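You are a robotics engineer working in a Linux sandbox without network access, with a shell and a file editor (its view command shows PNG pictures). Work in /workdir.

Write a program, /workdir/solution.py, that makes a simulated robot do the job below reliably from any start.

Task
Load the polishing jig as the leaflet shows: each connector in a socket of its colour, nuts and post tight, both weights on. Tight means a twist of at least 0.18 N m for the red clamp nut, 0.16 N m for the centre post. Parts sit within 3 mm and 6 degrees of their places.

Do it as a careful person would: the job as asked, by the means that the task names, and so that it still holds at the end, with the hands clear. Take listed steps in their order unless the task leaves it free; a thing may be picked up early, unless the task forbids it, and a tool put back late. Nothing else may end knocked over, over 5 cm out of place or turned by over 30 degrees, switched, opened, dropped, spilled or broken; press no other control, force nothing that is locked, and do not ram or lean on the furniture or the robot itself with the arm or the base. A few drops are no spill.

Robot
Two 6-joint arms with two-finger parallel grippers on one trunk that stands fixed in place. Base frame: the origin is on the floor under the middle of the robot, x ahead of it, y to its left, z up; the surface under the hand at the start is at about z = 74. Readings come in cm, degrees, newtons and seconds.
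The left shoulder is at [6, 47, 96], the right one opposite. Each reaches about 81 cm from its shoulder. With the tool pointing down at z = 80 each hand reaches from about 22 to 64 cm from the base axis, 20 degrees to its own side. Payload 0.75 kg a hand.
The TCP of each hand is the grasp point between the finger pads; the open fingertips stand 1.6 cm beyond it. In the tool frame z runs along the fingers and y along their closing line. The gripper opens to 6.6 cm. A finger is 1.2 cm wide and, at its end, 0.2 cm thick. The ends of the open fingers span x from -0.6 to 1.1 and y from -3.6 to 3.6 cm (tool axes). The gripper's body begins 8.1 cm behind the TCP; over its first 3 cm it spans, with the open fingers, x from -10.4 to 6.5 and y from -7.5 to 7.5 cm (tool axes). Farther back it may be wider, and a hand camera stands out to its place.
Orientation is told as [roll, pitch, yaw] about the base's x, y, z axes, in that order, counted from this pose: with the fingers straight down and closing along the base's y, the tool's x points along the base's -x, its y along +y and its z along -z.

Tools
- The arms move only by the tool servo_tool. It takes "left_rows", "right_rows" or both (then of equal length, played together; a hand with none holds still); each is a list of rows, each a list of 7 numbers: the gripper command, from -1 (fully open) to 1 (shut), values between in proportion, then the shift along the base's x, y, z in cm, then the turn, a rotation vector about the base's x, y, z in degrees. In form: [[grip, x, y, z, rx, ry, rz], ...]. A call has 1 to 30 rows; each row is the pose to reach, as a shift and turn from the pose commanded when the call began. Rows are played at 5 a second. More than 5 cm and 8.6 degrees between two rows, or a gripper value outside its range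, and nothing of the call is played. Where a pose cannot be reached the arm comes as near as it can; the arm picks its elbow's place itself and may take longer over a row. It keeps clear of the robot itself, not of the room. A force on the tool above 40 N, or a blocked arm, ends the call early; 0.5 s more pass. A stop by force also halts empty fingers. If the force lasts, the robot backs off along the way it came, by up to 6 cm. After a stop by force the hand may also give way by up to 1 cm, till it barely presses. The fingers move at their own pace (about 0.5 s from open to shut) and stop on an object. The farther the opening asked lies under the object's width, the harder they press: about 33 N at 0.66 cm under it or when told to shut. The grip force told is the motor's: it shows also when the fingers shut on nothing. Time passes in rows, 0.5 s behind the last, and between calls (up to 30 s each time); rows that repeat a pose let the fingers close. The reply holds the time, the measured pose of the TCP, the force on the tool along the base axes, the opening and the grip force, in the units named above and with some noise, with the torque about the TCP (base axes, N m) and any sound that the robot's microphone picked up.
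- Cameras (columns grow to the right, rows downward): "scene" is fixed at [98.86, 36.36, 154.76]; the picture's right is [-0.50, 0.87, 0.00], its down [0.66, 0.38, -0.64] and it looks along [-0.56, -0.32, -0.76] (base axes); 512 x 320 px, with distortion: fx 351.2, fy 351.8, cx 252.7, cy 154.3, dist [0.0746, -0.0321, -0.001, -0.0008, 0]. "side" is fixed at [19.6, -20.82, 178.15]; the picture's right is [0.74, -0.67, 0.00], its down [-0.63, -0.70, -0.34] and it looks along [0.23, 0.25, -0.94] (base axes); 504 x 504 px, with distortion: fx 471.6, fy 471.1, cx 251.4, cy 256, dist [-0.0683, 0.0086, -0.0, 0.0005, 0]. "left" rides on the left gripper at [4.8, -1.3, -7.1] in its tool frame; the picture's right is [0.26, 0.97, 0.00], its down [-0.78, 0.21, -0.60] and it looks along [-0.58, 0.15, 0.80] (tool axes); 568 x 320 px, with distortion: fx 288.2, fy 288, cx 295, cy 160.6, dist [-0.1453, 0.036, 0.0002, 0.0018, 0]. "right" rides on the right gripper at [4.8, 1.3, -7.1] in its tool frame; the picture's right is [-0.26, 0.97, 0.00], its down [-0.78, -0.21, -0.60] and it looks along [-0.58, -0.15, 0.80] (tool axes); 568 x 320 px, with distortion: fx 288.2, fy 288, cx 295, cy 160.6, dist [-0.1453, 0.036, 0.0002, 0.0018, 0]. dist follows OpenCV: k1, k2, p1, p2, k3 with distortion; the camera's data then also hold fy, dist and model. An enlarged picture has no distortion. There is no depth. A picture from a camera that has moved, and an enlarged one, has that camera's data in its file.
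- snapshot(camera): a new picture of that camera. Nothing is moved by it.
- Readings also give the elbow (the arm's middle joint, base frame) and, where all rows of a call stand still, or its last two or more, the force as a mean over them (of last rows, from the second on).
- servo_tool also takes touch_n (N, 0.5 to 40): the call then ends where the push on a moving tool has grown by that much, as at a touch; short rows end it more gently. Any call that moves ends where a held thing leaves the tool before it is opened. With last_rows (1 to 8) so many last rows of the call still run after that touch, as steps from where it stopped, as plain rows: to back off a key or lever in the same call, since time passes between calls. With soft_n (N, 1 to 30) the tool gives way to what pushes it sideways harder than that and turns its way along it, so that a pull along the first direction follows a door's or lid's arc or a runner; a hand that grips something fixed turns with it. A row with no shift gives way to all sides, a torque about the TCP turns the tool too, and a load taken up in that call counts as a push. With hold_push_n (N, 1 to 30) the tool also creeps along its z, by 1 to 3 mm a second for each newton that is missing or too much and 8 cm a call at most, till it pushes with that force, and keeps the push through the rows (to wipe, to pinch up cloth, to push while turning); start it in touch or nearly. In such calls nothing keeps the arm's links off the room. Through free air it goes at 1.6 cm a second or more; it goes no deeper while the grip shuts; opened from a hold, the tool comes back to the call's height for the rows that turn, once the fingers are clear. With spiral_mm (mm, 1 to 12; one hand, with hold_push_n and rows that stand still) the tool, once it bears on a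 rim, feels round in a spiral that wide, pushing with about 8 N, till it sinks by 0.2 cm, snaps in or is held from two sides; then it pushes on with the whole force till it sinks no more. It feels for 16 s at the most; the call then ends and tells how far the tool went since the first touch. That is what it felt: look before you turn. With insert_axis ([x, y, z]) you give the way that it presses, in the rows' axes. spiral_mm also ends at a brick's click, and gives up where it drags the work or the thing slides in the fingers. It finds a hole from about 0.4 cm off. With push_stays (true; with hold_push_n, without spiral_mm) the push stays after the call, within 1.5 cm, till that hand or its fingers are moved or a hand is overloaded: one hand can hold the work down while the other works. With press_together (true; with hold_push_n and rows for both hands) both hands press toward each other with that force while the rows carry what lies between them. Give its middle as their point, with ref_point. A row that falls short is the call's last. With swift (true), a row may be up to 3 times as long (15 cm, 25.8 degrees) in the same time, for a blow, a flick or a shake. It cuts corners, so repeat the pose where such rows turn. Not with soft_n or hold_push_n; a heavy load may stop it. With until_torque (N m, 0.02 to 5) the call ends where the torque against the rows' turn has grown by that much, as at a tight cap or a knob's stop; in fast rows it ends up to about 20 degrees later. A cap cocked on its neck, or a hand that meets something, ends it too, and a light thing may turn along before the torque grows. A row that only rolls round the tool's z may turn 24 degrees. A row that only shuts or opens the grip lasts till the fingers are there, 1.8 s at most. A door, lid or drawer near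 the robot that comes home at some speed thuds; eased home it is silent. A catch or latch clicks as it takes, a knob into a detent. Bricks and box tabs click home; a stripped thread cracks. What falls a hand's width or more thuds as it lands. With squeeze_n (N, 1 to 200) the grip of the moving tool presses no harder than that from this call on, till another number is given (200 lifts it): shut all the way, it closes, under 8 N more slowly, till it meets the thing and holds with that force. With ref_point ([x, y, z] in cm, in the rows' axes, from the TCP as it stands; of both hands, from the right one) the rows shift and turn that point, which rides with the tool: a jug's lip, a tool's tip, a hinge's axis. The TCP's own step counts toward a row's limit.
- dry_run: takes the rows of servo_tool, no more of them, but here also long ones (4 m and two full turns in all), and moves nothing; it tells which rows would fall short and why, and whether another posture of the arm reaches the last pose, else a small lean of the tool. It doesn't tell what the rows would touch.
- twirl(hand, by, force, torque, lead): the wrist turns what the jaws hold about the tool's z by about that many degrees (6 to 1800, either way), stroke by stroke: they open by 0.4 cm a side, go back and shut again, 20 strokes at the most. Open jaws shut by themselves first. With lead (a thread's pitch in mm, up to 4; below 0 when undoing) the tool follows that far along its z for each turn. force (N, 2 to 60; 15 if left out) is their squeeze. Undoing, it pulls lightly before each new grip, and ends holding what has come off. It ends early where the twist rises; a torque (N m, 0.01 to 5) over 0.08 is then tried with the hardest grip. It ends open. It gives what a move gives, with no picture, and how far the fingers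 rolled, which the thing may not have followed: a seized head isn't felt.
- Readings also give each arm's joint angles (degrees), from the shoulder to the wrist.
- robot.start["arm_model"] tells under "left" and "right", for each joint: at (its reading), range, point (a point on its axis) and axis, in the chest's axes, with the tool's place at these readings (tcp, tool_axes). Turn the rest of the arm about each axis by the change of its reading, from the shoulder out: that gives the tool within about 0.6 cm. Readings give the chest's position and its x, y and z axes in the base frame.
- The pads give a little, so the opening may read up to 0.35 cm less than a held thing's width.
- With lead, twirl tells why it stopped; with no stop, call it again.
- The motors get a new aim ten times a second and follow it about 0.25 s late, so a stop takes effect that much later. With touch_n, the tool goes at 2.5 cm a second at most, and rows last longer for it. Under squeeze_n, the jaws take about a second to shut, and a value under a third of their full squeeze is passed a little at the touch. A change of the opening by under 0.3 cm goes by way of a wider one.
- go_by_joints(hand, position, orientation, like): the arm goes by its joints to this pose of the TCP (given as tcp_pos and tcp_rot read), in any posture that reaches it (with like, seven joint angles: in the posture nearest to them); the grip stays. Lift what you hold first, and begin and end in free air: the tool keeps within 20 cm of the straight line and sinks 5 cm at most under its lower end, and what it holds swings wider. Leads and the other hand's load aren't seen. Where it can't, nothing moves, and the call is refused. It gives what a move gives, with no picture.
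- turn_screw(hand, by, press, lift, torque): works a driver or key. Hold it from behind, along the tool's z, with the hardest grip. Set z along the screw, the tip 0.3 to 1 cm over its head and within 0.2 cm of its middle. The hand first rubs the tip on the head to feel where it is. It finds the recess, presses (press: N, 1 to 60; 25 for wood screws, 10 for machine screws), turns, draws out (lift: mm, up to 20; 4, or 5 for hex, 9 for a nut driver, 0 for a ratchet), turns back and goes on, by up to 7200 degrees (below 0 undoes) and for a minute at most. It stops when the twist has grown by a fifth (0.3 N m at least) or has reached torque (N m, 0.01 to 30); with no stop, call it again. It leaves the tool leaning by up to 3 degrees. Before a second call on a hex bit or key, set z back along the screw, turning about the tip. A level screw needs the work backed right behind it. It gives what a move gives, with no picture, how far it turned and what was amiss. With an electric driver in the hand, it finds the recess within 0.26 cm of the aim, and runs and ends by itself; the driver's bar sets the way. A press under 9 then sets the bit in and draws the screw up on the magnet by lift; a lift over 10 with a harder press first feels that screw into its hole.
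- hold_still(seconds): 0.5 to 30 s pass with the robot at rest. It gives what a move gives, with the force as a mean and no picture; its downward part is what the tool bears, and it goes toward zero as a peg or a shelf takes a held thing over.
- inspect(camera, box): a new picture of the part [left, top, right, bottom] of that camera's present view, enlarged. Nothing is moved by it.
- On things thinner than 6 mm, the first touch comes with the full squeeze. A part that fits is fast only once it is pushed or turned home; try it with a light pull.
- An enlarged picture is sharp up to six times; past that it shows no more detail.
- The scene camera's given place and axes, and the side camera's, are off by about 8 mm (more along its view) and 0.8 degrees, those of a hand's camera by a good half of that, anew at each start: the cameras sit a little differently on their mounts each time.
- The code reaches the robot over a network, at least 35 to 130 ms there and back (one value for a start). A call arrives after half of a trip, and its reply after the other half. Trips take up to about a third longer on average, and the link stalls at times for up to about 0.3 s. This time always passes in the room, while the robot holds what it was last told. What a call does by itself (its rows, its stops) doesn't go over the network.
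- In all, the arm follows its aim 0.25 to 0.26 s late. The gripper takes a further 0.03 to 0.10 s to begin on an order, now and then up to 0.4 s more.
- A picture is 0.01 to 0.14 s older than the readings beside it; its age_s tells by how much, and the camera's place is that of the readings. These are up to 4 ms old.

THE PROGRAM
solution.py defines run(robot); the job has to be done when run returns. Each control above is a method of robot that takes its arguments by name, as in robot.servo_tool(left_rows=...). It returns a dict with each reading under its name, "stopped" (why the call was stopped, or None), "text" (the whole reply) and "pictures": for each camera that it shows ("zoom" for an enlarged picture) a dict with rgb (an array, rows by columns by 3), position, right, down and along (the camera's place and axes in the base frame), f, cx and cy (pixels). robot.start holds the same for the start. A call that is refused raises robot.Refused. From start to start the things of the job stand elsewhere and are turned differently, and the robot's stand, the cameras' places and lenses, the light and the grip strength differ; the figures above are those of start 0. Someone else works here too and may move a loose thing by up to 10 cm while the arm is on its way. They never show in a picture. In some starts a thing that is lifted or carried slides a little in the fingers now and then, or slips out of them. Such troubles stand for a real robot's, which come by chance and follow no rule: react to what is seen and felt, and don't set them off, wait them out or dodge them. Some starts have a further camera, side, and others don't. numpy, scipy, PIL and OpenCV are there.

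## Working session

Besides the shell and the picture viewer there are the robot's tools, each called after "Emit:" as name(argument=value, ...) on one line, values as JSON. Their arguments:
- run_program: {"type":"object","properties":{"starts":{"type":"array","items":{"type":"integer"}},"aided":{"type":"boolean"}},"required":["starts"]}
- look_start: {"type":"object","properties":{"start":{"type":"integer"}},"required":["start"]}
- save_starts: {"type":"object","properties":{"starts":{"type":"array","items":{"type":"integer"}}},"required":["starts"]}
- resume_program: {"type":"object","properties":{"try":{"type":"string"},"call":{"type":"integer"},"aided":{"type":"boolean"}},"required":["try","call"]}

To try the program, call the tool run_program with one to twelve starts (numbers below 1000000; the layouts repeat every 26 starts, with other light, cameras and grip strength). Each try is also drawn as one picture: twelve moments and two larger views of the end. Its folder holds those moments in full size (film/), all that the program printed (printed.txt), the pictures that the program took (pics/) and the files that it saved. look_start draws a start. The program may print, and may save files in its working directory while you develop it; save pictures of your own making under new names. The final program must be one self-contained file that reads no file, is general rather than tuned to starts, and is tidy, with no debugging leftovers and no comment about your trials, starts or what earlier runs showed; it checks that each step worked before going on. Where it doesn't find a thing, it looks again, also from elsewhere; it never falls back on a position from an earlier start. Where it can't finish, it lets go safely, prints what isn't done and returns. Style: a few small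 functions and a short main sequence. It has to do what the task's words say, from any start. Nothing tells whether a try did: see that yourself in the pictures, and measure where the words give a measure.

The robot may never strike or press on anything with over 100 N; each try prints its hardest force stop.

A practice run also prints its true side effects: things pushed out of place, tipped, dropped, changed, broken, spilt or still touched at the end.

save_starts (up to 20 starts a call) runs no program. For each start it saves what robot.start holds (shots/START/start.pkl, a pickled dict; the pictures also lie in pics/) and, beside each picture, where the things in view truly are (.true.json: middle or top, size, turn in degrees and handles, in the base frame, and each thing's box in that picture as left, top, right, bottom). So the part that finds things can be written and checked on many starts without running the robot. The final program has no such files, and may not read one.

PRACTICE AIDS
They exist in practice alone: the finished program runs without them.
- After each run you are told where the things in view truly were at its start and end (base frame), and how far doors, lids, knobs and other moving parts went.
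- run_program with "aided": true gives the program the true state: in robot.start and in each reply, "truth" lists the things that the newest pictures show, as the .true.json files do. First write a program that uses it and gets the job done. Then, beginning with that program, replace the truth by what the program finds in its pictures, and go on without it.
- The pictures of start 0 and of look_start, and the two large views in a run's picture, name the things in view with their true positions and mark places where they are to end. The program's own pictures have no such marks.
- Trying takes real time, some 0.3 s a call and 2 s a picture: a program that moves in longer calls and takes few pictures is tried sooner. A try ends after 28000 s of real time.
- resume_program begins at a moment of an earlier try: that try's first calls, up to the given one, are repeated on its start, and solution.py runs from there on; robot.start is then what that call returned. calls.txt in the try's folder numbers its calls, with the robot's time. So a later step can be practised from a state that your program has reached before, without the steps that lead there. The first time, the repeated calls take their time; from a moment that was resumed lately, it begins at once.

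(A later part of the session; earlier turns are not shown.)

```bash
cd /workdir; ls; ls dev src runs; wc -l src/*.py dev/*.py; cat src/a_geo.py
```

```text
dev
pics
ranges.py
runs
sheet.py
shots
solution.py
src
start0
tmp
dev:
base0.py
calib.py
e1.py
e2.py
e3.py
e4.py
e5.py
env0.py
kin.py
models0.py
mont.py
plot.py
viz.py

runs:
002_start1
004_start0
005_start0
006_start0
007_start0
008_start0
009_start0
010_start0
011_start0
011_start4

src:
a_geo.py
b_models.py
c_vision.py
  174 src/a_geo.py
  108 src/b_models.py
  175 src/c_vision.py
   57 dev/base0.py
   29 dev/calib.py
   24 dev/e1.py
   42 dev/e2.py
   32 dev/e3.py
   20 dev/e4.py
   50 dev/e5.py
   20 dev/env0.py
   18 dev/kin.py
   52 dev/models0.py
   14 dev/mont.py
   21 dev/plot.py
    8 dev/viz.py
  844 total
"""Loads the polishing jig: connectors, clamp bars, nuts, centre post, ring weights.

Lengths are in cm, angles in degrees; poses are 4 x 4 matrices in the base frame.
"""
from itertools import product

import cv2
import numpy as np
from scipy.spatial import ConvexHull
from scipy.spatial.transform import Rotation

TABLE = 74.0
UP = np.array([0.0, 0.0, 1.0])


# ---------------------------------------------------------------- poses

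def pose(place=(0, 0, 0), turn=(0, 0, 0)):
    """The pose at a place, turned by a rotation vector."""
    T = np.eye(4)
    T[:3, :3] = cv2.Rodrigues(np.radians(np.asarray(turn, float)))[0]
    T[:3, 3] = place
    return T


def spin(axis, angle):
    """Turns about axis 0, 1 or 2, for one angle or an array of them."""
    a = np.radians(angle)
    i, j = (axis + 1) % 3, (axis + 2) % 3
    T = np.broadcast_to(np.eye(4), np.shape(a) + (4, 4)).copy()
    T[..., i, i] = T[..., j, j] = np.cos(a)
    T[..., j, i], T[..., i, j] = np.sin(a), -np.sin(a)
    return T


def inv(T):
    return np.linalg.inv(T)


def norm(v):
    return np.linalg.norm(v, axis=-1)


def unit(v):
    return v / (norm(v)[..., None] + 1e-12)


def carry(T, points):
    return np.asarray(points, float) @ T[:3, :3].T + T[:3, 3]


def raised(T, height):
    return pose(UP * height) @ T


def nudge(T, step):
    """T shifted by step[:3] and turned about its own origin by step[3:], both along the base's axes."""
    out = pose(turn=step[3:]) @ T
    out[:3, 3] = T[:3, 3] + step[:3]
    return out


def gap(A, B):
    """The step that nudges B into A."""
    turn = Rotation.from_matrix(A[:3, :3] @ B[:3, :3].T).as_rotvec(degrees=True)
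    return np.r_[A[:3, 3] - B[:3, 3], turn]


def lever(arm):
    """Maps a small step about one point to the same step about a point that far from it."""
    M = np.eye(6)
    M[:3, 3:] = np.radians(np.cross(np.eye(3), arm).T)
    return M


def spread(*sigmas):
    return np.diag(np.square(np.array(sigmas, float)))


def tilt_of(T):
    return np.degrees(np.arccos(np.clip(T[..., 2, 2], -1, 1)))


# ---------------------------------------------------------------- shapes

class Shape:
    """Convex solids with colours, and points along the edges that a camera can find."""

    def __init__(self, pitch=0.12):
        self.pitch = pitch
        self.planes, self.firsts, self.colours = np.zeros((0, 4)), [], np.zeros((0, 3))
        self.edges, self.rounds, self.skin = np.zeros((0, 7)), [], np.zeros((0, 3))

    def along(self, a, b, pitch):
        count = int(np.ceil(norm(b - a) / pitch))
        return a + np.outer((np.arange(count) + 0.5) / count, b - a)

    def outline(self, corners, drawn=False):
        """Edges through the corners; drawn ones lie flat on a face, as the rims of holes do."""
        corners = np.asarray(corners, float)
        for a, b in zip(corners, corners[1:]):
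            points = self.along(a, b, self.pitch)
            self.edges = np.r_[self.edges, np.c_[points, np.tile(np.r_[unit(b - a), drawn], (len(points), 1))]]
        return self

    def circle(self, x, y, z, radius, drawn=False):
        a = np.linspace(0, 2 * np.pi, max(int(2 * np.pi * radius / self.pitch), 16), endpoint=False)
        c, s, o = np.cos(a), np.sin(a), np.zeros(len(a))
        self.edges = np.r_[self.edges, np.c_[x + radius * c, y + radius * s, z + o, -s, c, o, o + drawn]]
        return self

    def solid(self, corners, colour, edged=True):
        corners = np.asarray(corners, float)
        hull = ConvexHull(corners)
        planes = hull.equations[np.unique(hull.equations.round(4) + 0.0, axis=0, return_index=True)[1]]
        self.firsts.append(len(self.planes))
        self.planes = np.r_[self.planes, planes]
        self.colours = np.r_[self.colours, np.tile(colour, (len(planes), 1))]
        for i, k in product(range(len(hull.simplices)), range(3)):
            j = hull.neighbors[i, k]
            bend = hull.equations[i, :3] @ hull.equations[j, :3]
            if i < j and bend < 0.99:
                a, b = corners[np.delete(hull.simplices[i], k)]
                self.skin = np.r_[self.skin, [a, b], self.along(a, b, max(0.4, 2 * self.pitch))]
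                if edged:
                    self.outline([a, b])
        self.skin = np.unique(self.skin.round(2), axis=0)
        return self

    def box(self, size, z0, colour, at=np.eye(4), edged=True):
        x, y, z = size
        return self.solid(carry(at, list(product((-x / 2, x / 2), (-y / 2, y / 2), (z0, z0 + z)))), colour, edged)

    def round(self, r0, z0, r1, z1, colour, x=0.0, y=0.0, rims=(True, True), sides=True):
        """A cylinder or cone that stands along z."""
        a = np.linspace(0, 2 * np.pi, 12 if max(r0, r1) < 0.7 else 20, endpoint=False)
        ends = ((r0, z0), (r1, z1))
        self.solid([(x + r * np.cos(t), y + r * np.sin(t), z) for r, z in ends for t in a], colour, False)
        for (r, z), rim in zip(ends, rims):
            if rim:
                self.circle(x, y, z, r)
        if sides:
            self.rounds.append((x, y, r0, z0, r1, z1))
        return self

    def contour(self, eye):
        """Edge points (place, direction, drawn) as seen from eye, with the flanks of round parts."""
        found = [self.edges]
        for x, y, r0, z0, r1, z1 in self.rounds:
            far = np.hypot(eye[0] - x, eye[1] - y)
            radius = r0 + (r1 - r0) * (eye[2] - z0) / (z1 - z0)
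            if far > abs(radius) * 1.1:
                for side in (-1, 1):
                    t = np.arctan2(eye[1] - y, eye[0] - x) + side * np.arccos(radius / far)
                    a, b = (np.array([x + r * np.cos(t), y + r * np.sin(t), z]) for r, z in ((r0, z0), (r1, z1)))
                    points = self.along(a, b, self.pitch)
                    found.append(np.c_[points, np.tile(np.r_[unit(b - a), 0], (len(points), 1))])
        return np.concatenate(found)

    def cast(self, eye, rays):
        """For each ray from eye: how far along it the shape is met (inf for never), and on which plane."""
        slope = (rays @ self.planes[:, :3].T).astype(np.float32)
        slope[slope == 0] = 1e-9
        t = -(self.planes @ np.r_[eye, 1]).astype(np.float32) / slope
        entering = np.where(slope < 0, t, -np.inf)
        enter = np.maximum.reduceat(entering, self.firsts, axis=1)
        leave = np.minimum.reduceat(np.where(slope > 0, t, np.inf), self.firsts, axis=1)
        depth = np.where((enter < leave) & (leave > 0), enter, np.inf).min(axis=1)
        return depth, (entering == depth[:, None]).argmax(axis=1)

    def clearance(self, points):
        """How far each point lies outside the shape, at least (negative inside)."""
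        beyond = points @ self.planes[:, :3].T + self.planes[:, 3]
        return np.maximum.reduceat(beyond, self.firsts, axis=-1).min(axis=-1)
```

```bash
cd /workdir; cat src/b_models.py src/c_vision.py
```

```text
# ---------------------------------------------------------------- the things of the job

GREEN, WHITE, GREY = np.array([0.2, 0.5, 0.35]), np.array([0.85, 0.85, 0.83]), np.array([0.75, 0.76, 0.74])
BLACK, RED, GOLD = np.array([0.14, 0.14, 0.15]), np.array([0.85, 0.1, 0.1]), np.array([0.9, 0.75, 0.3])
MIRROR = np.full(3, np.nan)
PLASTIC = {"blue": np.array([0.15, 0.22, 0.8]), "beige": np.array([0.85, 0.73, 0.5]),
           "teal": np.array([0.1, 0.62, 0.62])}

PLATE_TOP = TABLE + 2.2
STATIONS = {colour: spin(2, 120 * k) @ pose((3.8, 0, 0)) @ spin(2, 90) for k, colour in enumerate(PLASTIC)}
SOCKETS = [pose((x, 0, 0)) for x in (-1.9, 1.9)]
HOLDERS = [pose((x, y, 0.6)) for x, y in product((-3.6, 0, 3.6), (-2, 2))]


def rectangle(x, y, z):
    return np.array([(-x, -y, z), (x, -y, z), (x, y, z), (-x, y, z), (-x, -y, z)]) * [0.5, 0.5, 1]


def jig_shape():
    """The plate in its nest; the origin is the middle of its top, with the blue station along x."""
    rim = [carry(spin(2, a), (6.4, 0, 0)) for a in range(30, 391, 60)]
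    shape = Shape(0.15).solid([p - UP * z for p in rim[:6] for z in (0, 1.2)], WHITE, False).outline(rim)
    shape.box((15, 15, 1), -2.2, BLACK, edged=False).box((2.4, 19.6, 0.7), -2.2, BLACK, edged=False)
    for colour, station in STATIONS.items():
        for socket in SOCKETS:
            shape.box((1.57, 1.41, 1.1), 0, PLASTIC[colour], station @ socket)
            shape.outline(carry(station @ socket, rectangle(1.19, 1.03, 1.1)), drawn=True)
        x, y = station[:2, 3]
        shape.round(0.28, 0, 0.28, 3.78, MIRROR, x, y, (False, False)).circle(x, y, 3.87, 0.2, drawn=True)
    return shape.round(0.39, 0, 0.39, 0.42, MIRROR, rims=(False, False))


def rack_shape():
    shape = Shape(0.15).box((12.3, 8.9, 0.6), 0, WHITE)
    for holder in HOLDERS:
        shape.box((1.62, 1.45, 0.8), 0, WHITE * 0.9, holder)
    return shape


def connector_shape(colour):
    return Shape(0.07).box((0.97, 0.8, 2.48), 0, colour).round(0.32, 2.48, 0.16, 4.6, GREY, rims=(False, True))


def bar_shape():
    shape = Shape(0.1).box((5.6, 1.8, 0.8), 0, BLACK)
    for (x, radius), z in product(((-1.9, 0.345), (0, 0.375), (1.9, 0.345)), (0, 0.8)):
        shape.circle(x, 0, z, radius, drawn=True)
    return shape


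def nut_shape():
    shape = Shape(0.09).round(0.79, 0.02, 0.79, 0.22, RED).round(0.54, 0.22, 0.54, 1.87, RED, rims=(False, False))
    return shape.round(1.28, 1.87, 1.28, 2.8, RED).round(1.28, 2.8, 1.2, 2.9, RED, rims=(False, True), sides=False)


def post_shape():
    shape = Shape(0.14).round(0.85, 0, 0.85, 0.85, MIRROR).round(0.79, 0.85, 0.79, 6.7, MIRROR, rims=(False, False))
    shape.round(1.48, 6.7, 1.48, 7.58, MIRROR, rims=(True, False))
    shape.round(1.48, 7.58, 1.37, 7.68, WHITE, rims=(False, True), sides=False)
    shape.round(0.49, 7.68, 0.49, 11.25, MIRROR, rims=(False, False))
    return shape.round(0.49, 11.25, 0.3, 11.6, MIRROR, rims=(False, True), sides=False)


def weight_shape():
    shape = Shape(0.14).round(2.39, 0.06, 2.39, 1.32, MIRROR, rims=(True, False))
    shape.round(2.39, 1.32, 2.33, 1.4, GOLD, rims=(False, True), sides=False)
    return shape.circle(0, 0, 1.4, 0.61, drawn=True).circle(0, 0, 0, 0.61, drawn=True)


JIG, RACK = jig_shape(), rack_shape()
SHAPES = {"bar": bar_shape(), "nut": nut_shape(), "post": post_shape(), "weight": weight_shape(),
          **{name: connector_shape(colour) for name, colour in PLASTIC.items()}}


# ---------------------------------------------------------------- the gripper, in its tool frame

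OPEN = 6.6
TIP = np.array([0.34, 0, 1.55])


def finger_shape():
    """The finger on the +y side, with its inner tip edge at y = 0."""
    tip = np.array([(x, y, TIP[2]) for x in (-0.17, 0.85) for y in (0, 0.16)])
    root = np.array([(-2.35, 0.605, -5.65), (-2.35, 3.0, -5.65), (1.97, 0.437, -3.65), (1.97, 2.27, -3.65)])
    shape = Shape(0.08).solid(np.r_[tip, root], BLACK, False)
    shape.solid([(x, y, z) for x, z in ((-2.4, -7.5), (-2.4, -5.6), (2, -3.65), (3.05, -4.8), (3.05, -5.8), (2, -7.5))
                 for y in (0.5, 2.7)], BLACK, False)
    shape.outline(tip[[0, 2, 3, 1]])
    for k in (0, 2, 3):
        shape.outline([tip[k], tip[k] + (root[k] - tip[k]) * 3.5 / (tip[k, 2] - root[k, 2])])
    return shape


def palm_shape(side):
    """Rail, wrist and both cameras."""
    shape = Shape(0.3).box((4.4, 15, 3.2), -10.6, BLACK, edged=False).box((6.5, 7, 13), -23, BLACK, edged=False)
    shape.box((5, 4.6, 4.4), -13.8, BLACK, pose((-7.9, 0, 0)), False)
    return shape.box((4.6, 2.2, 2.2), -8.8, BLACK, pose((4.3, 1.4 * side, 0)), False)


FINGER = finger_shape()
MIRRORED = np.diag([1.0, -1, 1, 1])


def fingers(tool, opening):
    return [(FINGER, tool @ side @ pose((0, opening / 2, 0))) for side in (np.eye(4), MIRRORED)]


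# ---------------------------------------------------------------- pictures

class View:
    """An undistorted picture with the pose of its camera (x right, y down, z along)."""

    def __init__(self, picture, T=None):
        self.rgb = picture["rgb"].astype(np.float32) / 255
        self.f, self.centre = picture["f"], np.array([picture["cx"], picture["cy"]])
        self.size = np.array(self.rgb.shape[1::-1])
        self.T = camera_pose(picture) if T is None else T
        self.blurs = {}

    def project(self, points):
        local = carry(inv(self.T), points)
        return self.centre + self.f * local[..., :2] / np.maximum(local[..., 2:], 0.1)

    def rays(self, pixels):
        flat = (np.asarray(pixels, float) - self.centre) / self.f
        return np.concatenate([flat, np.ones_like(flat[..., :1])], axis=-1) @ self.T[:3, :3].T

    def on_level(self, pixels, z):
        rays = self.rays(pixels)
        return self.T[:3, 3] + rays * ((z - self.T[2, 3]) / np.minimum(rays[..., 2:], -1e-3))

    def holds(self, pixels, margin=3):
        return ((pixels > margin) & (pixels < self.size - 1 - margin)).all(axis=-1)

    def colours(self, pixels, blur):
        """Colours at a two-dimensional array of pixels."""
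        if blur not in self.blurs:
            self.blurs[blur] = cv2.GaussianBlur(self.rgb, (0, 0), blur)
        return cv2.remap(self.blurs[blur], pixels.astype(np.float32), None, cv2.INTER_LINEAR,
                         borderMode=cv2.BORDER_REPLICATE)


def camera_pose(picture):
    T = pose(picture["position"])
    T[:3, :3] = Rotation.from_matrix(np.c_[picture["right"], picture["down"], picture["along"]]).as_matrix()
    return T


def render(view, bodies, pixels):
    """Depth, expected colour and index of the body (-1 for the table) at these pixels."""
    rays, eye = view.rays(pixels), view.T[:3, 3]
    depth, colour, which = np.full(len(rays), np.inf), np.tile(GREEN, (len(rays), 1)), np.full(len(rays), -1)
    for index, (shape, T) in enumerate(bodies):
        low, high = shape.skin.min(axis=0), shape.skin.max(axis=0)
        near = np.flatnonzero(norm(np.cross(unit(rays), carry(T, (low + high) / 2) - eye)) < norm(high - low) / 2)
        if len(near):
            far, plane = shape.cast(carry(inv(T), eye), rays[near] @ T[:3, :3])
            front = far < depth[near]
            near, plane = near[front], plane[front]
            light = 0.55 + 0.45 * np.clip(shape.planes[plane, :3] @ T[2, :3], -0.4, 1)
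            depth[near], colour[near], which[near] = far[front], shape.colours[plane] * light[:, None], index
    return depth, colour, which


class Edges:
    """The edge points of a shape that a view should show, and the step in colour expected across each."""

    def __init__(self, view, shape, T, others, most=500):
        found = shape.contour(carry(inv(T), view.T[:3, 3]))
        world = carry(T, found[:, :3])
        pixels = view.project(world)
        tangent = view.project(world + 0.01 * found[:, 3:6] @ T[:3, :3].T) - pixels
        depth = carry(inv(view.T), world)[:, 2]
        keep = np.flatnonzero(view.holds(pixels) & (depth > 2) & (norm(tangent) * depth / view.f > 0.002))
        if len(keep) > 3 * most:
            keep = keep[np.linspace(0, len(keep) - 1, 3 * most).astype(int)]
        bodies = [(shape, T)] + list(others)
        keep = keep[render(view, bodies, pixels[keep])[0] > depth[keep] - 0.08]
        normal = unit(tangent[keep]) @ [[0, 1], [-1, 0]]
        reach = np.maximum(1.5, 0.05 * view.f / depth[keep])[:, None]
        sides = [render(view, bodies, pixels[keep] + side * reach * normal) for side in (-1, 1)]
        step = sides[1][1] - sides[0][1]
        drawn = found[keep, 6] > 0
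        good = (drawn | ~(norm(step) < 0.04)) & np.all([(s[2] < 1) | (s[0] > depth[keep]) for s in sides], axis=0)
        self.blind = (drawn | np.isnan(step[:, 0]))[good]
        self.step = unit(np.nan_to_num(step[good]))
        self.points, self.normal = found[keep[good], :3], normal[good]

    def jacobian(self, view, T):
        """Pixels of the points, and how far each moves (right, down) for a small step of the pose."""
        world = carry(T, self.points)
        local = carry(inv(view.T), world)
        axes = view.T[:3, :3].T
        by_shift = (axes[:2] - (local[:, :2] / local[:, 2:])[:, :, None] * axes[2]) * (view.f / local[:, 2:, None])
        by_turn = np.radians(np.cross((world - T[:3, 3])[:, None], by_shift))
        return view.project(world), np.concatenate([by_shift, by_turn], axis=2)

    def match(self, steps, some=slice(None)):
        """How well steps in colour (point, sample, channel) agree with the expected ones."""
        size = np.sqrt(np.einsum("psc,psc->ps", steps, steps)) + 1e-6
        along = np.maximum(np.einsum("psc,pc->ps", steps, self.step[some].astype(np.float32)), 0)
        return np.where(self.blind[some, None], 0.7 * size, along * along / size)

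    def seek(self, view, pixels, reach):
        """Offset along its normal of the likeliest edge near each point, and how strong that edge is."""
        stride = max(reach / 10, 0.5)
        offsets = np.arange(-12, 13) * stride
        line = pixels[:, None] + offsets[:, None] * self.normal[:, None]
        aside = 1.2 * (self.normal @ [[0, 1], [-1, 0]])[:, None]
        colours = sum(view.colours(line + k * aside, max(0.7, round(stride * 0.7, 1))) for k in (-1, 0, 1)) / 3
        score = self.match(colours[:, 4:] - colours[:, :-4])
        peak = (score[:, 1:-1] >= score[:, :-2]) & (score[:, 1:-1] >= score[:, 2:])
        best = (peak * np.sqrt(score[:, 1:-1]) * np.exp(-0.7 * (offsets[3:-3] / reach) ** 2)).argmax(axis=1)
        a, b, c = (score[np.arange(len(score)), best + k] for k in range(3))
        shift = np.clip(0.5 * (a - c) / np.minimum(a - 2 * b + c, -1e-6), -0.5, 0.5)
        return offsets[best + 3] + shift * stride, b * peak.any(axis=1)


class Fit:
    """A shape's pose as one view shows it: T, what the edges tell of it (info), and the share found (score)."""

    def __init__(self, view, shape, guess, doubt, others=(), start=None, reaches=(12, 8, 5, 3, 2)):
        self.T, self.info, self.score, self.count = guess if start is None else start, np.zeros((6, 6)), 0.0, 0
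        prior = inv(doubt + 1e-8 * np.eye(6))
        for reach in reaches:
            edges = Edges(view, shape, self.T, others)
            if len(edges.points) < 12:
                self.score = 0.0
                return
            pixels, moves = edges.jacobian(view, self.T)
            J = np.einsum("pi,pik->pk", edges.normal, moves)
            offset, strength = edges.seek(view, pixels, reach)
            trust = np.clip(strength / 0.08 - 0.2, 0, 1) * min(1, 60 / len(J)) / (0.15 + reach / 8) ** 2
            step, pull = np.zeros(6), prior @ gap(guess, self.T)
            for width in np.array([1, 0.7, 0.5, 0.35, 0.3, 0.3]) * max(reach, 2.5):
                weight = trust / (1 + ((offset - J @ step) / width) ** 2) ** 2
                self.info = J.T @ (weight[:, None] * J)
                step = np.linalg.solve(self.info + prior, J.T @ (weight * offset) + pull)
            self.T = nudge(self.T, step)
            self.found = (np.abs(offset - J @ step) < 1.2) & (strength > 0.025)
            self.edges, self.count, self.score = edges, len(J), self.found.mean()
        self.doubt = inv(self.info + prior)


def search(view, shape, guess, doubt, others=(), keep=3):
    """Poses within the doubt about a guess at which the picture looks most like the shape."""
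    edges = Edges(view, shape, guess, others, 200)
    if len(edges.points) < 12:
        return []
    some = np.linspace(0, len(edges.points) - 1, 110).astype(int)
    pixels, moves = (a[some] for a in edges.jacobian(view, guess))
    normal = edges.normal[some, None]
    root = np.linalg.cholesky(doubt + 1e-8 * np.eye(6))
    moves = moves @ root
    _, sizes, axes = np.linalg.svd(moves.reshape(-1, 6) / np.sqrt(len(some)), full_matrices=False)
    rng = np.random.default_rng(0)
    tries = np.r_[np.zeros((1, 6)), rng.normal(size=(2500, 6))]
    for width in np.clip(sizes[0] / 4, 2, min(12, max(2, np.ptp(pixels, axis=0).min() / 6))) * np.array([1, .7, .5]):
        at = pixels[:, None] + (moves @ tries.T).transpose(0, 2, 1)
        sides = [view.colours(at + k * max(width, 1.5) * normal, round(max(width * 0.6, 0.7), 1)) for k in (-1, 1)]
        score = np.sqrt(np.minimum(edges.match(sides[1] - sides[0], some), 0.4)).mean(axis=0)
        best = tries[np.argsort(0.002 * (tries ** 2).sum(axis=1) - score)[:40]]
        scatter = rng.normal(size=(1200, 6)) * np.minimum(0.7 * width / (sizes + 1e-6), 0.6)
        tries = np.r_[best, np.repeat(best, 30, axis=0) + scatter @ axes]
    chosen = []
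    for one in best:
        if all(norm((one - other) @ axes.T * sizes) > 6 for other in chosen):
            chosen.append(one)
    return [nudge(guess, root @ one) for one in chosen[:keep]]


def find(view, shape, guess, doubt, others=()):
    """The best fit of a shape within the doubt about a guess."""
    best = Fit(view, shape, guess, doubt, others)
    if best.score < 0.85:
        for start in search(view, shape, guess, doubt, others):
            fit = Fit(view, shape, guess, doubt, others, start, (8, 5, 3, 2))
            if fit.score * np.sqrt(fit.count) > best.score * np.sqrt(best.count):
                best = fit
    return best
```

```bash
cd /workdir; cat dev/kin.py dev/env0.py dev/base0.py dev/e5.py dev/plot.py
```

```text
def Rx(a): a=np.radians(a); c,s=np.cos(a),np.sin(a); return np.array([[1,0,0],[0,c,-s],[0,s,c]])
def Ry(a): a=np.radians(a); c,s=np.cos(a),np.sin(a); return np.array([[c,0,s],[0,1,0],[-s,0,c]])
def Rz(a): a=np.radians(a); c,s=np.cos(a),np.sin(a); return np.array([[c,-s,0],[s,c,0],[0,0,1]])
SG={'left':-1,'right':1}
LT=19.97
def fk(h,q):
    s=SG[h]; S=np.array([6,-47*s,96.]); A=Rz(s*q[0])
    w=S+A@Ry(q[1])@[5.955,0,30]+A@Ry(q[1]+q[2])@[0,0,30]
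    R=A@Ry(q[1]+q[2])@Rz(s*q[3])@Ry(q[4])@Rz(s*q[5])
    return w+R[:,2]*LT,R
def ik(h,p,R):
    s=SG[h]; S=np.array([6,-47*s,96.]); w=p-R[:,2]*LT-S
    a=np.degrees(np.arctan2(w[1],w[0])); r=np.hypot(w[0],w[1]); d=np.hypot(r,w[2]); U=np.hypot(5.955,30); o=np.degrees(np.arctan2(5.955,30))
    e=np.degrees(np.arccos(np.clip((d*d-U*U-900)/(60*U),-1,1)))
    q2=np.degrees(np.arctan2(r,w[2])-np.arctan2(30*np.sin(np.radians(e)),U+30*np.cos(np.radians(e))))-o; q3=e+o
    M=(Rz(a)@Ry(q2+q3)).T@R
    q5=np.degrees(np.arccos(np.clip(M[2,2],-1,1))); q4=np.degrees(np.arctan2(M[1,2],M[0,2])); q6=np.degrees(np.arctan2(M[2,1],-M[2,0]))
    return np.array([s*a,q2,q3,s*q4,q5,s*q6])
import sys,pickle,time; sys.path.insert(0,'/workdir/dev'); from mont import mont
import os
if os.path.exists("/workdir/tmp/m.png"): os.remove("/workdir/tmp/m.png")
for f in ('src/a_geo.py','src/b_models.py','src/c_vision.py','dev/viz.py'): exec(open('/workdir/'+f).read())
np.set_printoptions(precision=2, suppress=True, linewidth=200)
def toolpose(o,h):
    T=pose(o[h+'_tcp_pos']); T[:3,:3]=Rotation.from_euler('xyz',o[h+'_tcp_rot'],degrees=True).as_matrix()@np.diag([-1.,1,-1]); return T
def load(run,i):
    d=RUNS.setdefault(run,None) or pickle.load(open(f'/workdir/runs/{run}/log.pkl','rb')); RUNS[run]=d
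    p=dict(d['pics'][i]); o=d['log'][p['log']-1]['o']
    if 'dist' in p:
        K=np.array([[p['f'],0,p['cx']],[0,p['fy'],p['cy']],[0,0,1]]); p['rgb']=cv2.undistort(p['rgb'],K,p['dist'])
    v=View(p); v.p=p; v.o=o
    if p['cam'] in ('left','right'):
        v.tool=toolpose(o,p['cam']); v.fingers=fingers(v.tool,o[p['cam']+'_opening'])
    else: v.fingers=[]
    return v
RUNS={}
def camdoubt(v,T,s=.5,a=3):
    L=lever(T[:3,3]-v.tool[:3,3]); return L@spread(s,s,s,a,a,a)@L.T
import numpy as np, cv2, pickle, time
from scipy.spatial.transform import Rotation as Rot
np.set_printoptions(precision=2, suppress=True, linewidth=200)
R0=np.diag([-1.,1,-1])
def rv(v): return Rot.from_rotvec(np.radians(v)).as_matrix()
def vr(R): return np.degrees(Rot.from_matrix(R).as_rotvec())
def rpy(a): return Rot.from_euler('xyz',a,degrees=True).as_matrix()@R0
def lean(heading,th,roll=0):
    return rv([0,0,heading])@rv([0,-th,0])@R0@rv([0,0,roll])
LOG=[]
class Arm:
    def __init__(s,robot,h):
        s.r=robot; s.h=h; s.read(robot.start); s.cp=s.p.copy(); s.cR=s.R.copy(); s.g=-1
    def read(s,o):
        s.o=o; h=s.h
        s.p=np.array(o[h+'_tcp_pos']); s.R=rpy(o[h+'_tcp_rot']); s.q=np.array(o[h+'_joint angles']); s.f=np.array(o[h+'_ft_force'])
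    def play(s,poses,**k):
        for i in range(0,len(poses),30):
            ps=poses[i:i+30]
            rows=[[float(s.g),*map(float,p-s.cp),*map(float,vr(R@s.cR.T))] for p,R in ps]
            o=s.r.servo_tool(**{s.h+'_rows':rows},**k); s.read(o); s.cp,s.cR=ps[-1]
            LOG.append(dict(h=s.h,cp=s.cp,cR=s.cR,o={k:v for k,v in o.items() if k!='pictures'}))
            if o['stopped'] or 'out of reach' in o['text']: raise RuntimeError(o['text'])
        return o
    def go(s,p=None,R=None,g=None,step=3,astep=7,hold=0,**k):
        p=s.cp if p is None else np.array(p,float); R=s.cR if R is None else R
        if g is not None: s.g=g
        w=vr(R@s.cR.T); n=int(max(1,np.ceil(np.linalg.norm(p-s.cp)/step),np.ceil(np.linalg.norm(w)/astep)))
        return s.play([(s.cp+(p-s.cp)*i/n,rv(w*i/n)@s.cR) for i in range(1,n+1)]+[(p,R)]*hold,**k)
    def goj(s,p,R,**k):
        a=ik(s.h,s.cp,s.cR); b=ik(s.h,np.array(p,float),R)
        if b[4]<12 or abs(b[3])>160 or abs(b[5])>170 or b[1]>68 or b[2]<20: print('skip',p,b); return False
        n=int(max(np.abs(b-a).max()/3.5,1))+1
        s.play([fk(s.h,a+(b-a)*i/n) for i in range(1,n+1)],**k); return True
    def show(s,tag=''):
        print(tag,s.h,'t',s.o['time_s'],'p',s.p,'err',s.p-s.cp,'rot',vr(s.R@s.cR.T),'q',s.q,'f',s.f,'op',s.o[s.h+'_opening'])
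PICS=[]
def pic(robot,cam,box=None,tag=''):
    o=robot.snapshot(camera=cam) if box is None else robot.inspect(camera=cam,box=[int(b) for b in box])
    p=dict(o['pictures'][cam if box is None else 'zoom']); p['tag']=tag; p['cam']=cam; p['truth']=o.get('truth'); p['log']=len(LOG); PICS.append(p); return p
def project(c,P):
    d=np.asarray(P,float)-c['position']; z=d@c['along']
    return np.stack([c['cx']+c['f']*(d@c['right'])/z,c['cy']+c['f']*(d@c['down'])/z],-1)
def zoom(robot,cam,P,half,tag=''):
    c=robot.start['pictures'][cam]; u=project(c,P); r=half*c['f']/np.linalg.norm(np.array(P)-c['position'])
    return pic(robot,cam,[u[0]-r,u[1]-r,u[0]+r,u[1]+r],tag)
def dump(): pickle.dump(dict(log=LOG,pics=PICS),open('log.pkl','wb'))
def cam_of(A):
    sy=-1 if A.h=='left' else 1
    al=np.array([-.58,-.153*sy,.80]); ri=np.array([-.256*sy,.967,0]); dn=np.cross(al,ri)
    return dict(position=A.p+A.R@[4.8,1.3*sy,-7.1],along=A.R@al,right=A.R@ri,down=A.R@dn,f=288.2,cx=295,cy=160.6)
def hzoom(robot,A,P,half,tag='',by=None):
    c=cam_of(A); u=project(c,P); r=half*c['f']/np.linalg.norm(np.array(P)-c['position'])
    u=np.clip(u,min(r,150),[568-min(r,150),320-min(r,150)]); b=np.clip([u[0]-r,u[1]-r,u[0]+r,u[1]+r],0,[568,320,568,320])
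    return pic(robot,A.h,b,tag)
def aim(A,P,heading,th,z,roll=0,**k):
    R=lean(heading,th,roll); d=(z-P[2])/np.cos(np.radians(th)); return A.goj(np.array(P)-R@[0,0,d],R,**k)
import pickle,time
np.set_printoptions(precision=2, suppress=True, linewidth=200)
def toolpose(o,h):
    T=pose(o[h+'_tcp_pos']); T[:3,:3]=Rotation.from_euler('xyz',o[h+'_tcp_rot'],degrees=True).as_matrix()@np.diag([-1.,1,-1]); return T
def FK(h,q): p,R=fk(h,q); T=pose(p); T[:3,:3]=R; return T
def IK(h,T): return ik(h,T[:3,3],T[:3,:3])
LOG=[];PICS=[]
class A:
    def __init__(s,r,h):
        s.r=r;s.h=h; k=1 if h=='left' else -1
        s.c=IK(h,pose((36,44*k,100))@np.diag([-1.,1,-1,1]))
        o=r.go_by_joints(hand=h,position=[36,44*k,100],orientation=[0,0,0]); s.read(o); print(h,s.q-s.c,o['time_s'])
    def read(s,o): s.o=o; s.q=IK(s.h,toolpose(o,s.h))
    def to(s,c,n=None,tag=''):
        n=n or int(np.abs(c-s.c).max()/4)+1
        P=[s.c+(c-s.c)*i/n for i in range(1,n+1)]
        for i in range(0,n,30):
            T0=FK(s.h,s.c); q0=s.q
            o=s.r.servo_tool(**{s.h+'_rows':[[-1.]+gap(FK(s.h,q),T0).tolist() for q in P[i:i+30]]}); c0=s.c; s.c=P[i:i+30][-1]; s.read(o)
            if o['stopped'] or 'out of reach' in o['text']: raise RuntimeError(o['text'])
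            LOG.append(dict(h=s.h,c=s.c,c0=c0,q0=q0,q=s.q,tag=tag,o={k:v for k,v in o.items() if k!='pictures'}))
    def pic(s,box,tag=''):
        p=dict(s.r.inspect(camera=s.h,box=box)['pictures']['zoom']); p.update(cam=s.h,tag=tag,log=len(LOG)); PICS.append(p)
def run(robot):
    try: run1(robot)
    finally: pickle.dump(dict(log=LOG,pics=PICS),open('log.pkl','wb'))
def run1(robot):
    rng=np.random.default_rng(1)
    y=robot.start['left_tcp_pos'][1]
    J=np.array([51,2,77.]) if y>20 else np.array([51,-8,77.])
    arms=[A(robot,h) for h in ('left','right')]
    for a in arms:
        home=a.c.copy(); a.to(home); a.pic([160,50,420,200],'fingers'); h0=np.degrees(np.arctan2(J[1]+47*SG[a.h],J[0]-6)); poses=[]
        while len(poses)<14:
            hd=h0+rng.uniform(-60,60); th=rng.uniform(5,42); roll=rng.choice([0,0,rng.uniform(-90,90)]); z=rng.uniform(89,94)
            T=spin(2,hd)@spin(1,-th)@np.diag([-1.,1,-1,1])@spin(2,roll); T[:3,3]=J-T[:3,2]*(z-J[2])/np.cos(np.radians(th))+T[:3,0]*4
            q=IK(a.h,T)
            if q[4]>15 and q[2]>25 and q[1]<62 and abs(q[5])<160 and T[2,3]>87.5: poses.append(q)
        poses.sort(key=lambda q:q[5])
        for i,q in enumerate(poses):
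            a.to(q,tag='big'); a.pic([60,0,508,252],'big')
            if i in (2,7,11):
                lag=np.array([[.15,.6,-.4,.1,.1,.1],[-.15,-.6,-1.3,-.1,-.1,-.1]])
                for k in range(14):
                    e=rng.choice([.15,.3,.6,1.],6)*rng.choice([-1,1],6); s=(e<0).astype(int); g=a.q+e
                    a.to(g+lag[s,range(6)],1,'small'); LOG[-1]['g']=g
                    lag[s,range(6)]+=.5*(g-a.q)
                    if i==7: a.pic([60,0,508,252],'small')
        a.to(home)
    t=time.time(); a.pic([0,0,568,320]); print(PICS[-1]['f'],PICS[-1]['rgb'].shape,time.time()-t)
import numpy as np, cv2
COL=[(200,0,0),(0,0,220),(0,150,0),(0,140,220),(160,0,160),(120,120,0),(0,0,0),(128,128,128)]
def panel(series,w=600,h=260,title='',line=True):
    im=np.full((h,w,3),255,np.uint8)
    S=[(np.arange(len(s)),np.asarray(s,float)) if not isinstance(s,tuple) else (np.asarray(s[0],float),np.asarray(s[1],float)) for s in series]
    x0=min(np.nanmin(s[0]) for s in S); x1=max(np.nanmax(s[0]) for s in S)+1e-9; y0=min(np.nanmin(s[1]) for s in S); y1=max(np.nanmax(s[1]) for s in S)+1e-9
    X=lambda x:(55+(x-x0)/(x1-x0)*(w-65)); Y=lambda y:(h-20-(y-y0)/(y1-y0)*(h-35))
    def ticks(a,b):
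        st=10**np.floor(np.log10((b-a)/3)); st*=5 if (b-a)/st>20 else 2 if (b-a)/st>8 else 1
        return np.arange(np.ceil(a/st)*st,b,st)
    for y in ticks(y0,y1): cv2.line(im,(55,int(Y(y))),(w,int(Y(y))),(220,)*3); cv2.putText(im,f'{y:.4g}' if abs(y)>1e-9 else '0',(2,int(Y(y))+4),0,0.4,(0,0,0))
    for x in ticks(x0,x1): cv2.line(im,(int(X(x)),0),(int(X(x)),h-20),(220,)*3); cv2.putText(im,f'{x:.4g}' if abs(x)>1e-9 else '0',(int(X(x))-8,h-5),0,0.4,(0,0,0))
    for (x,y),c in zip(S,COL*5):
        ok=np.isfinite(y); P=np.c_[X(x[ok]),Y(y[ok])].round().astype(np.int32)
        if line: cv2.polylines(im,[P],False,c,1,cv2.LINE_AA)
        for p in P: cv2.circle(im,tuple(map(int,p)),2,c,-1)
    cv2.putText(im,title,(60,12),0,0.45,(0,0,0)); return im
def save(ps,cols=2,out='tmp/p.png'):
    ps=list(ps)
    while len(ps)%cols: ps.append(np.full_like(ps[0],255))
    cv2.imwrite(out,np.vstack([np.hstack(ps[i:i+cols]) for i in range(0,len(ps),cols)]))
```

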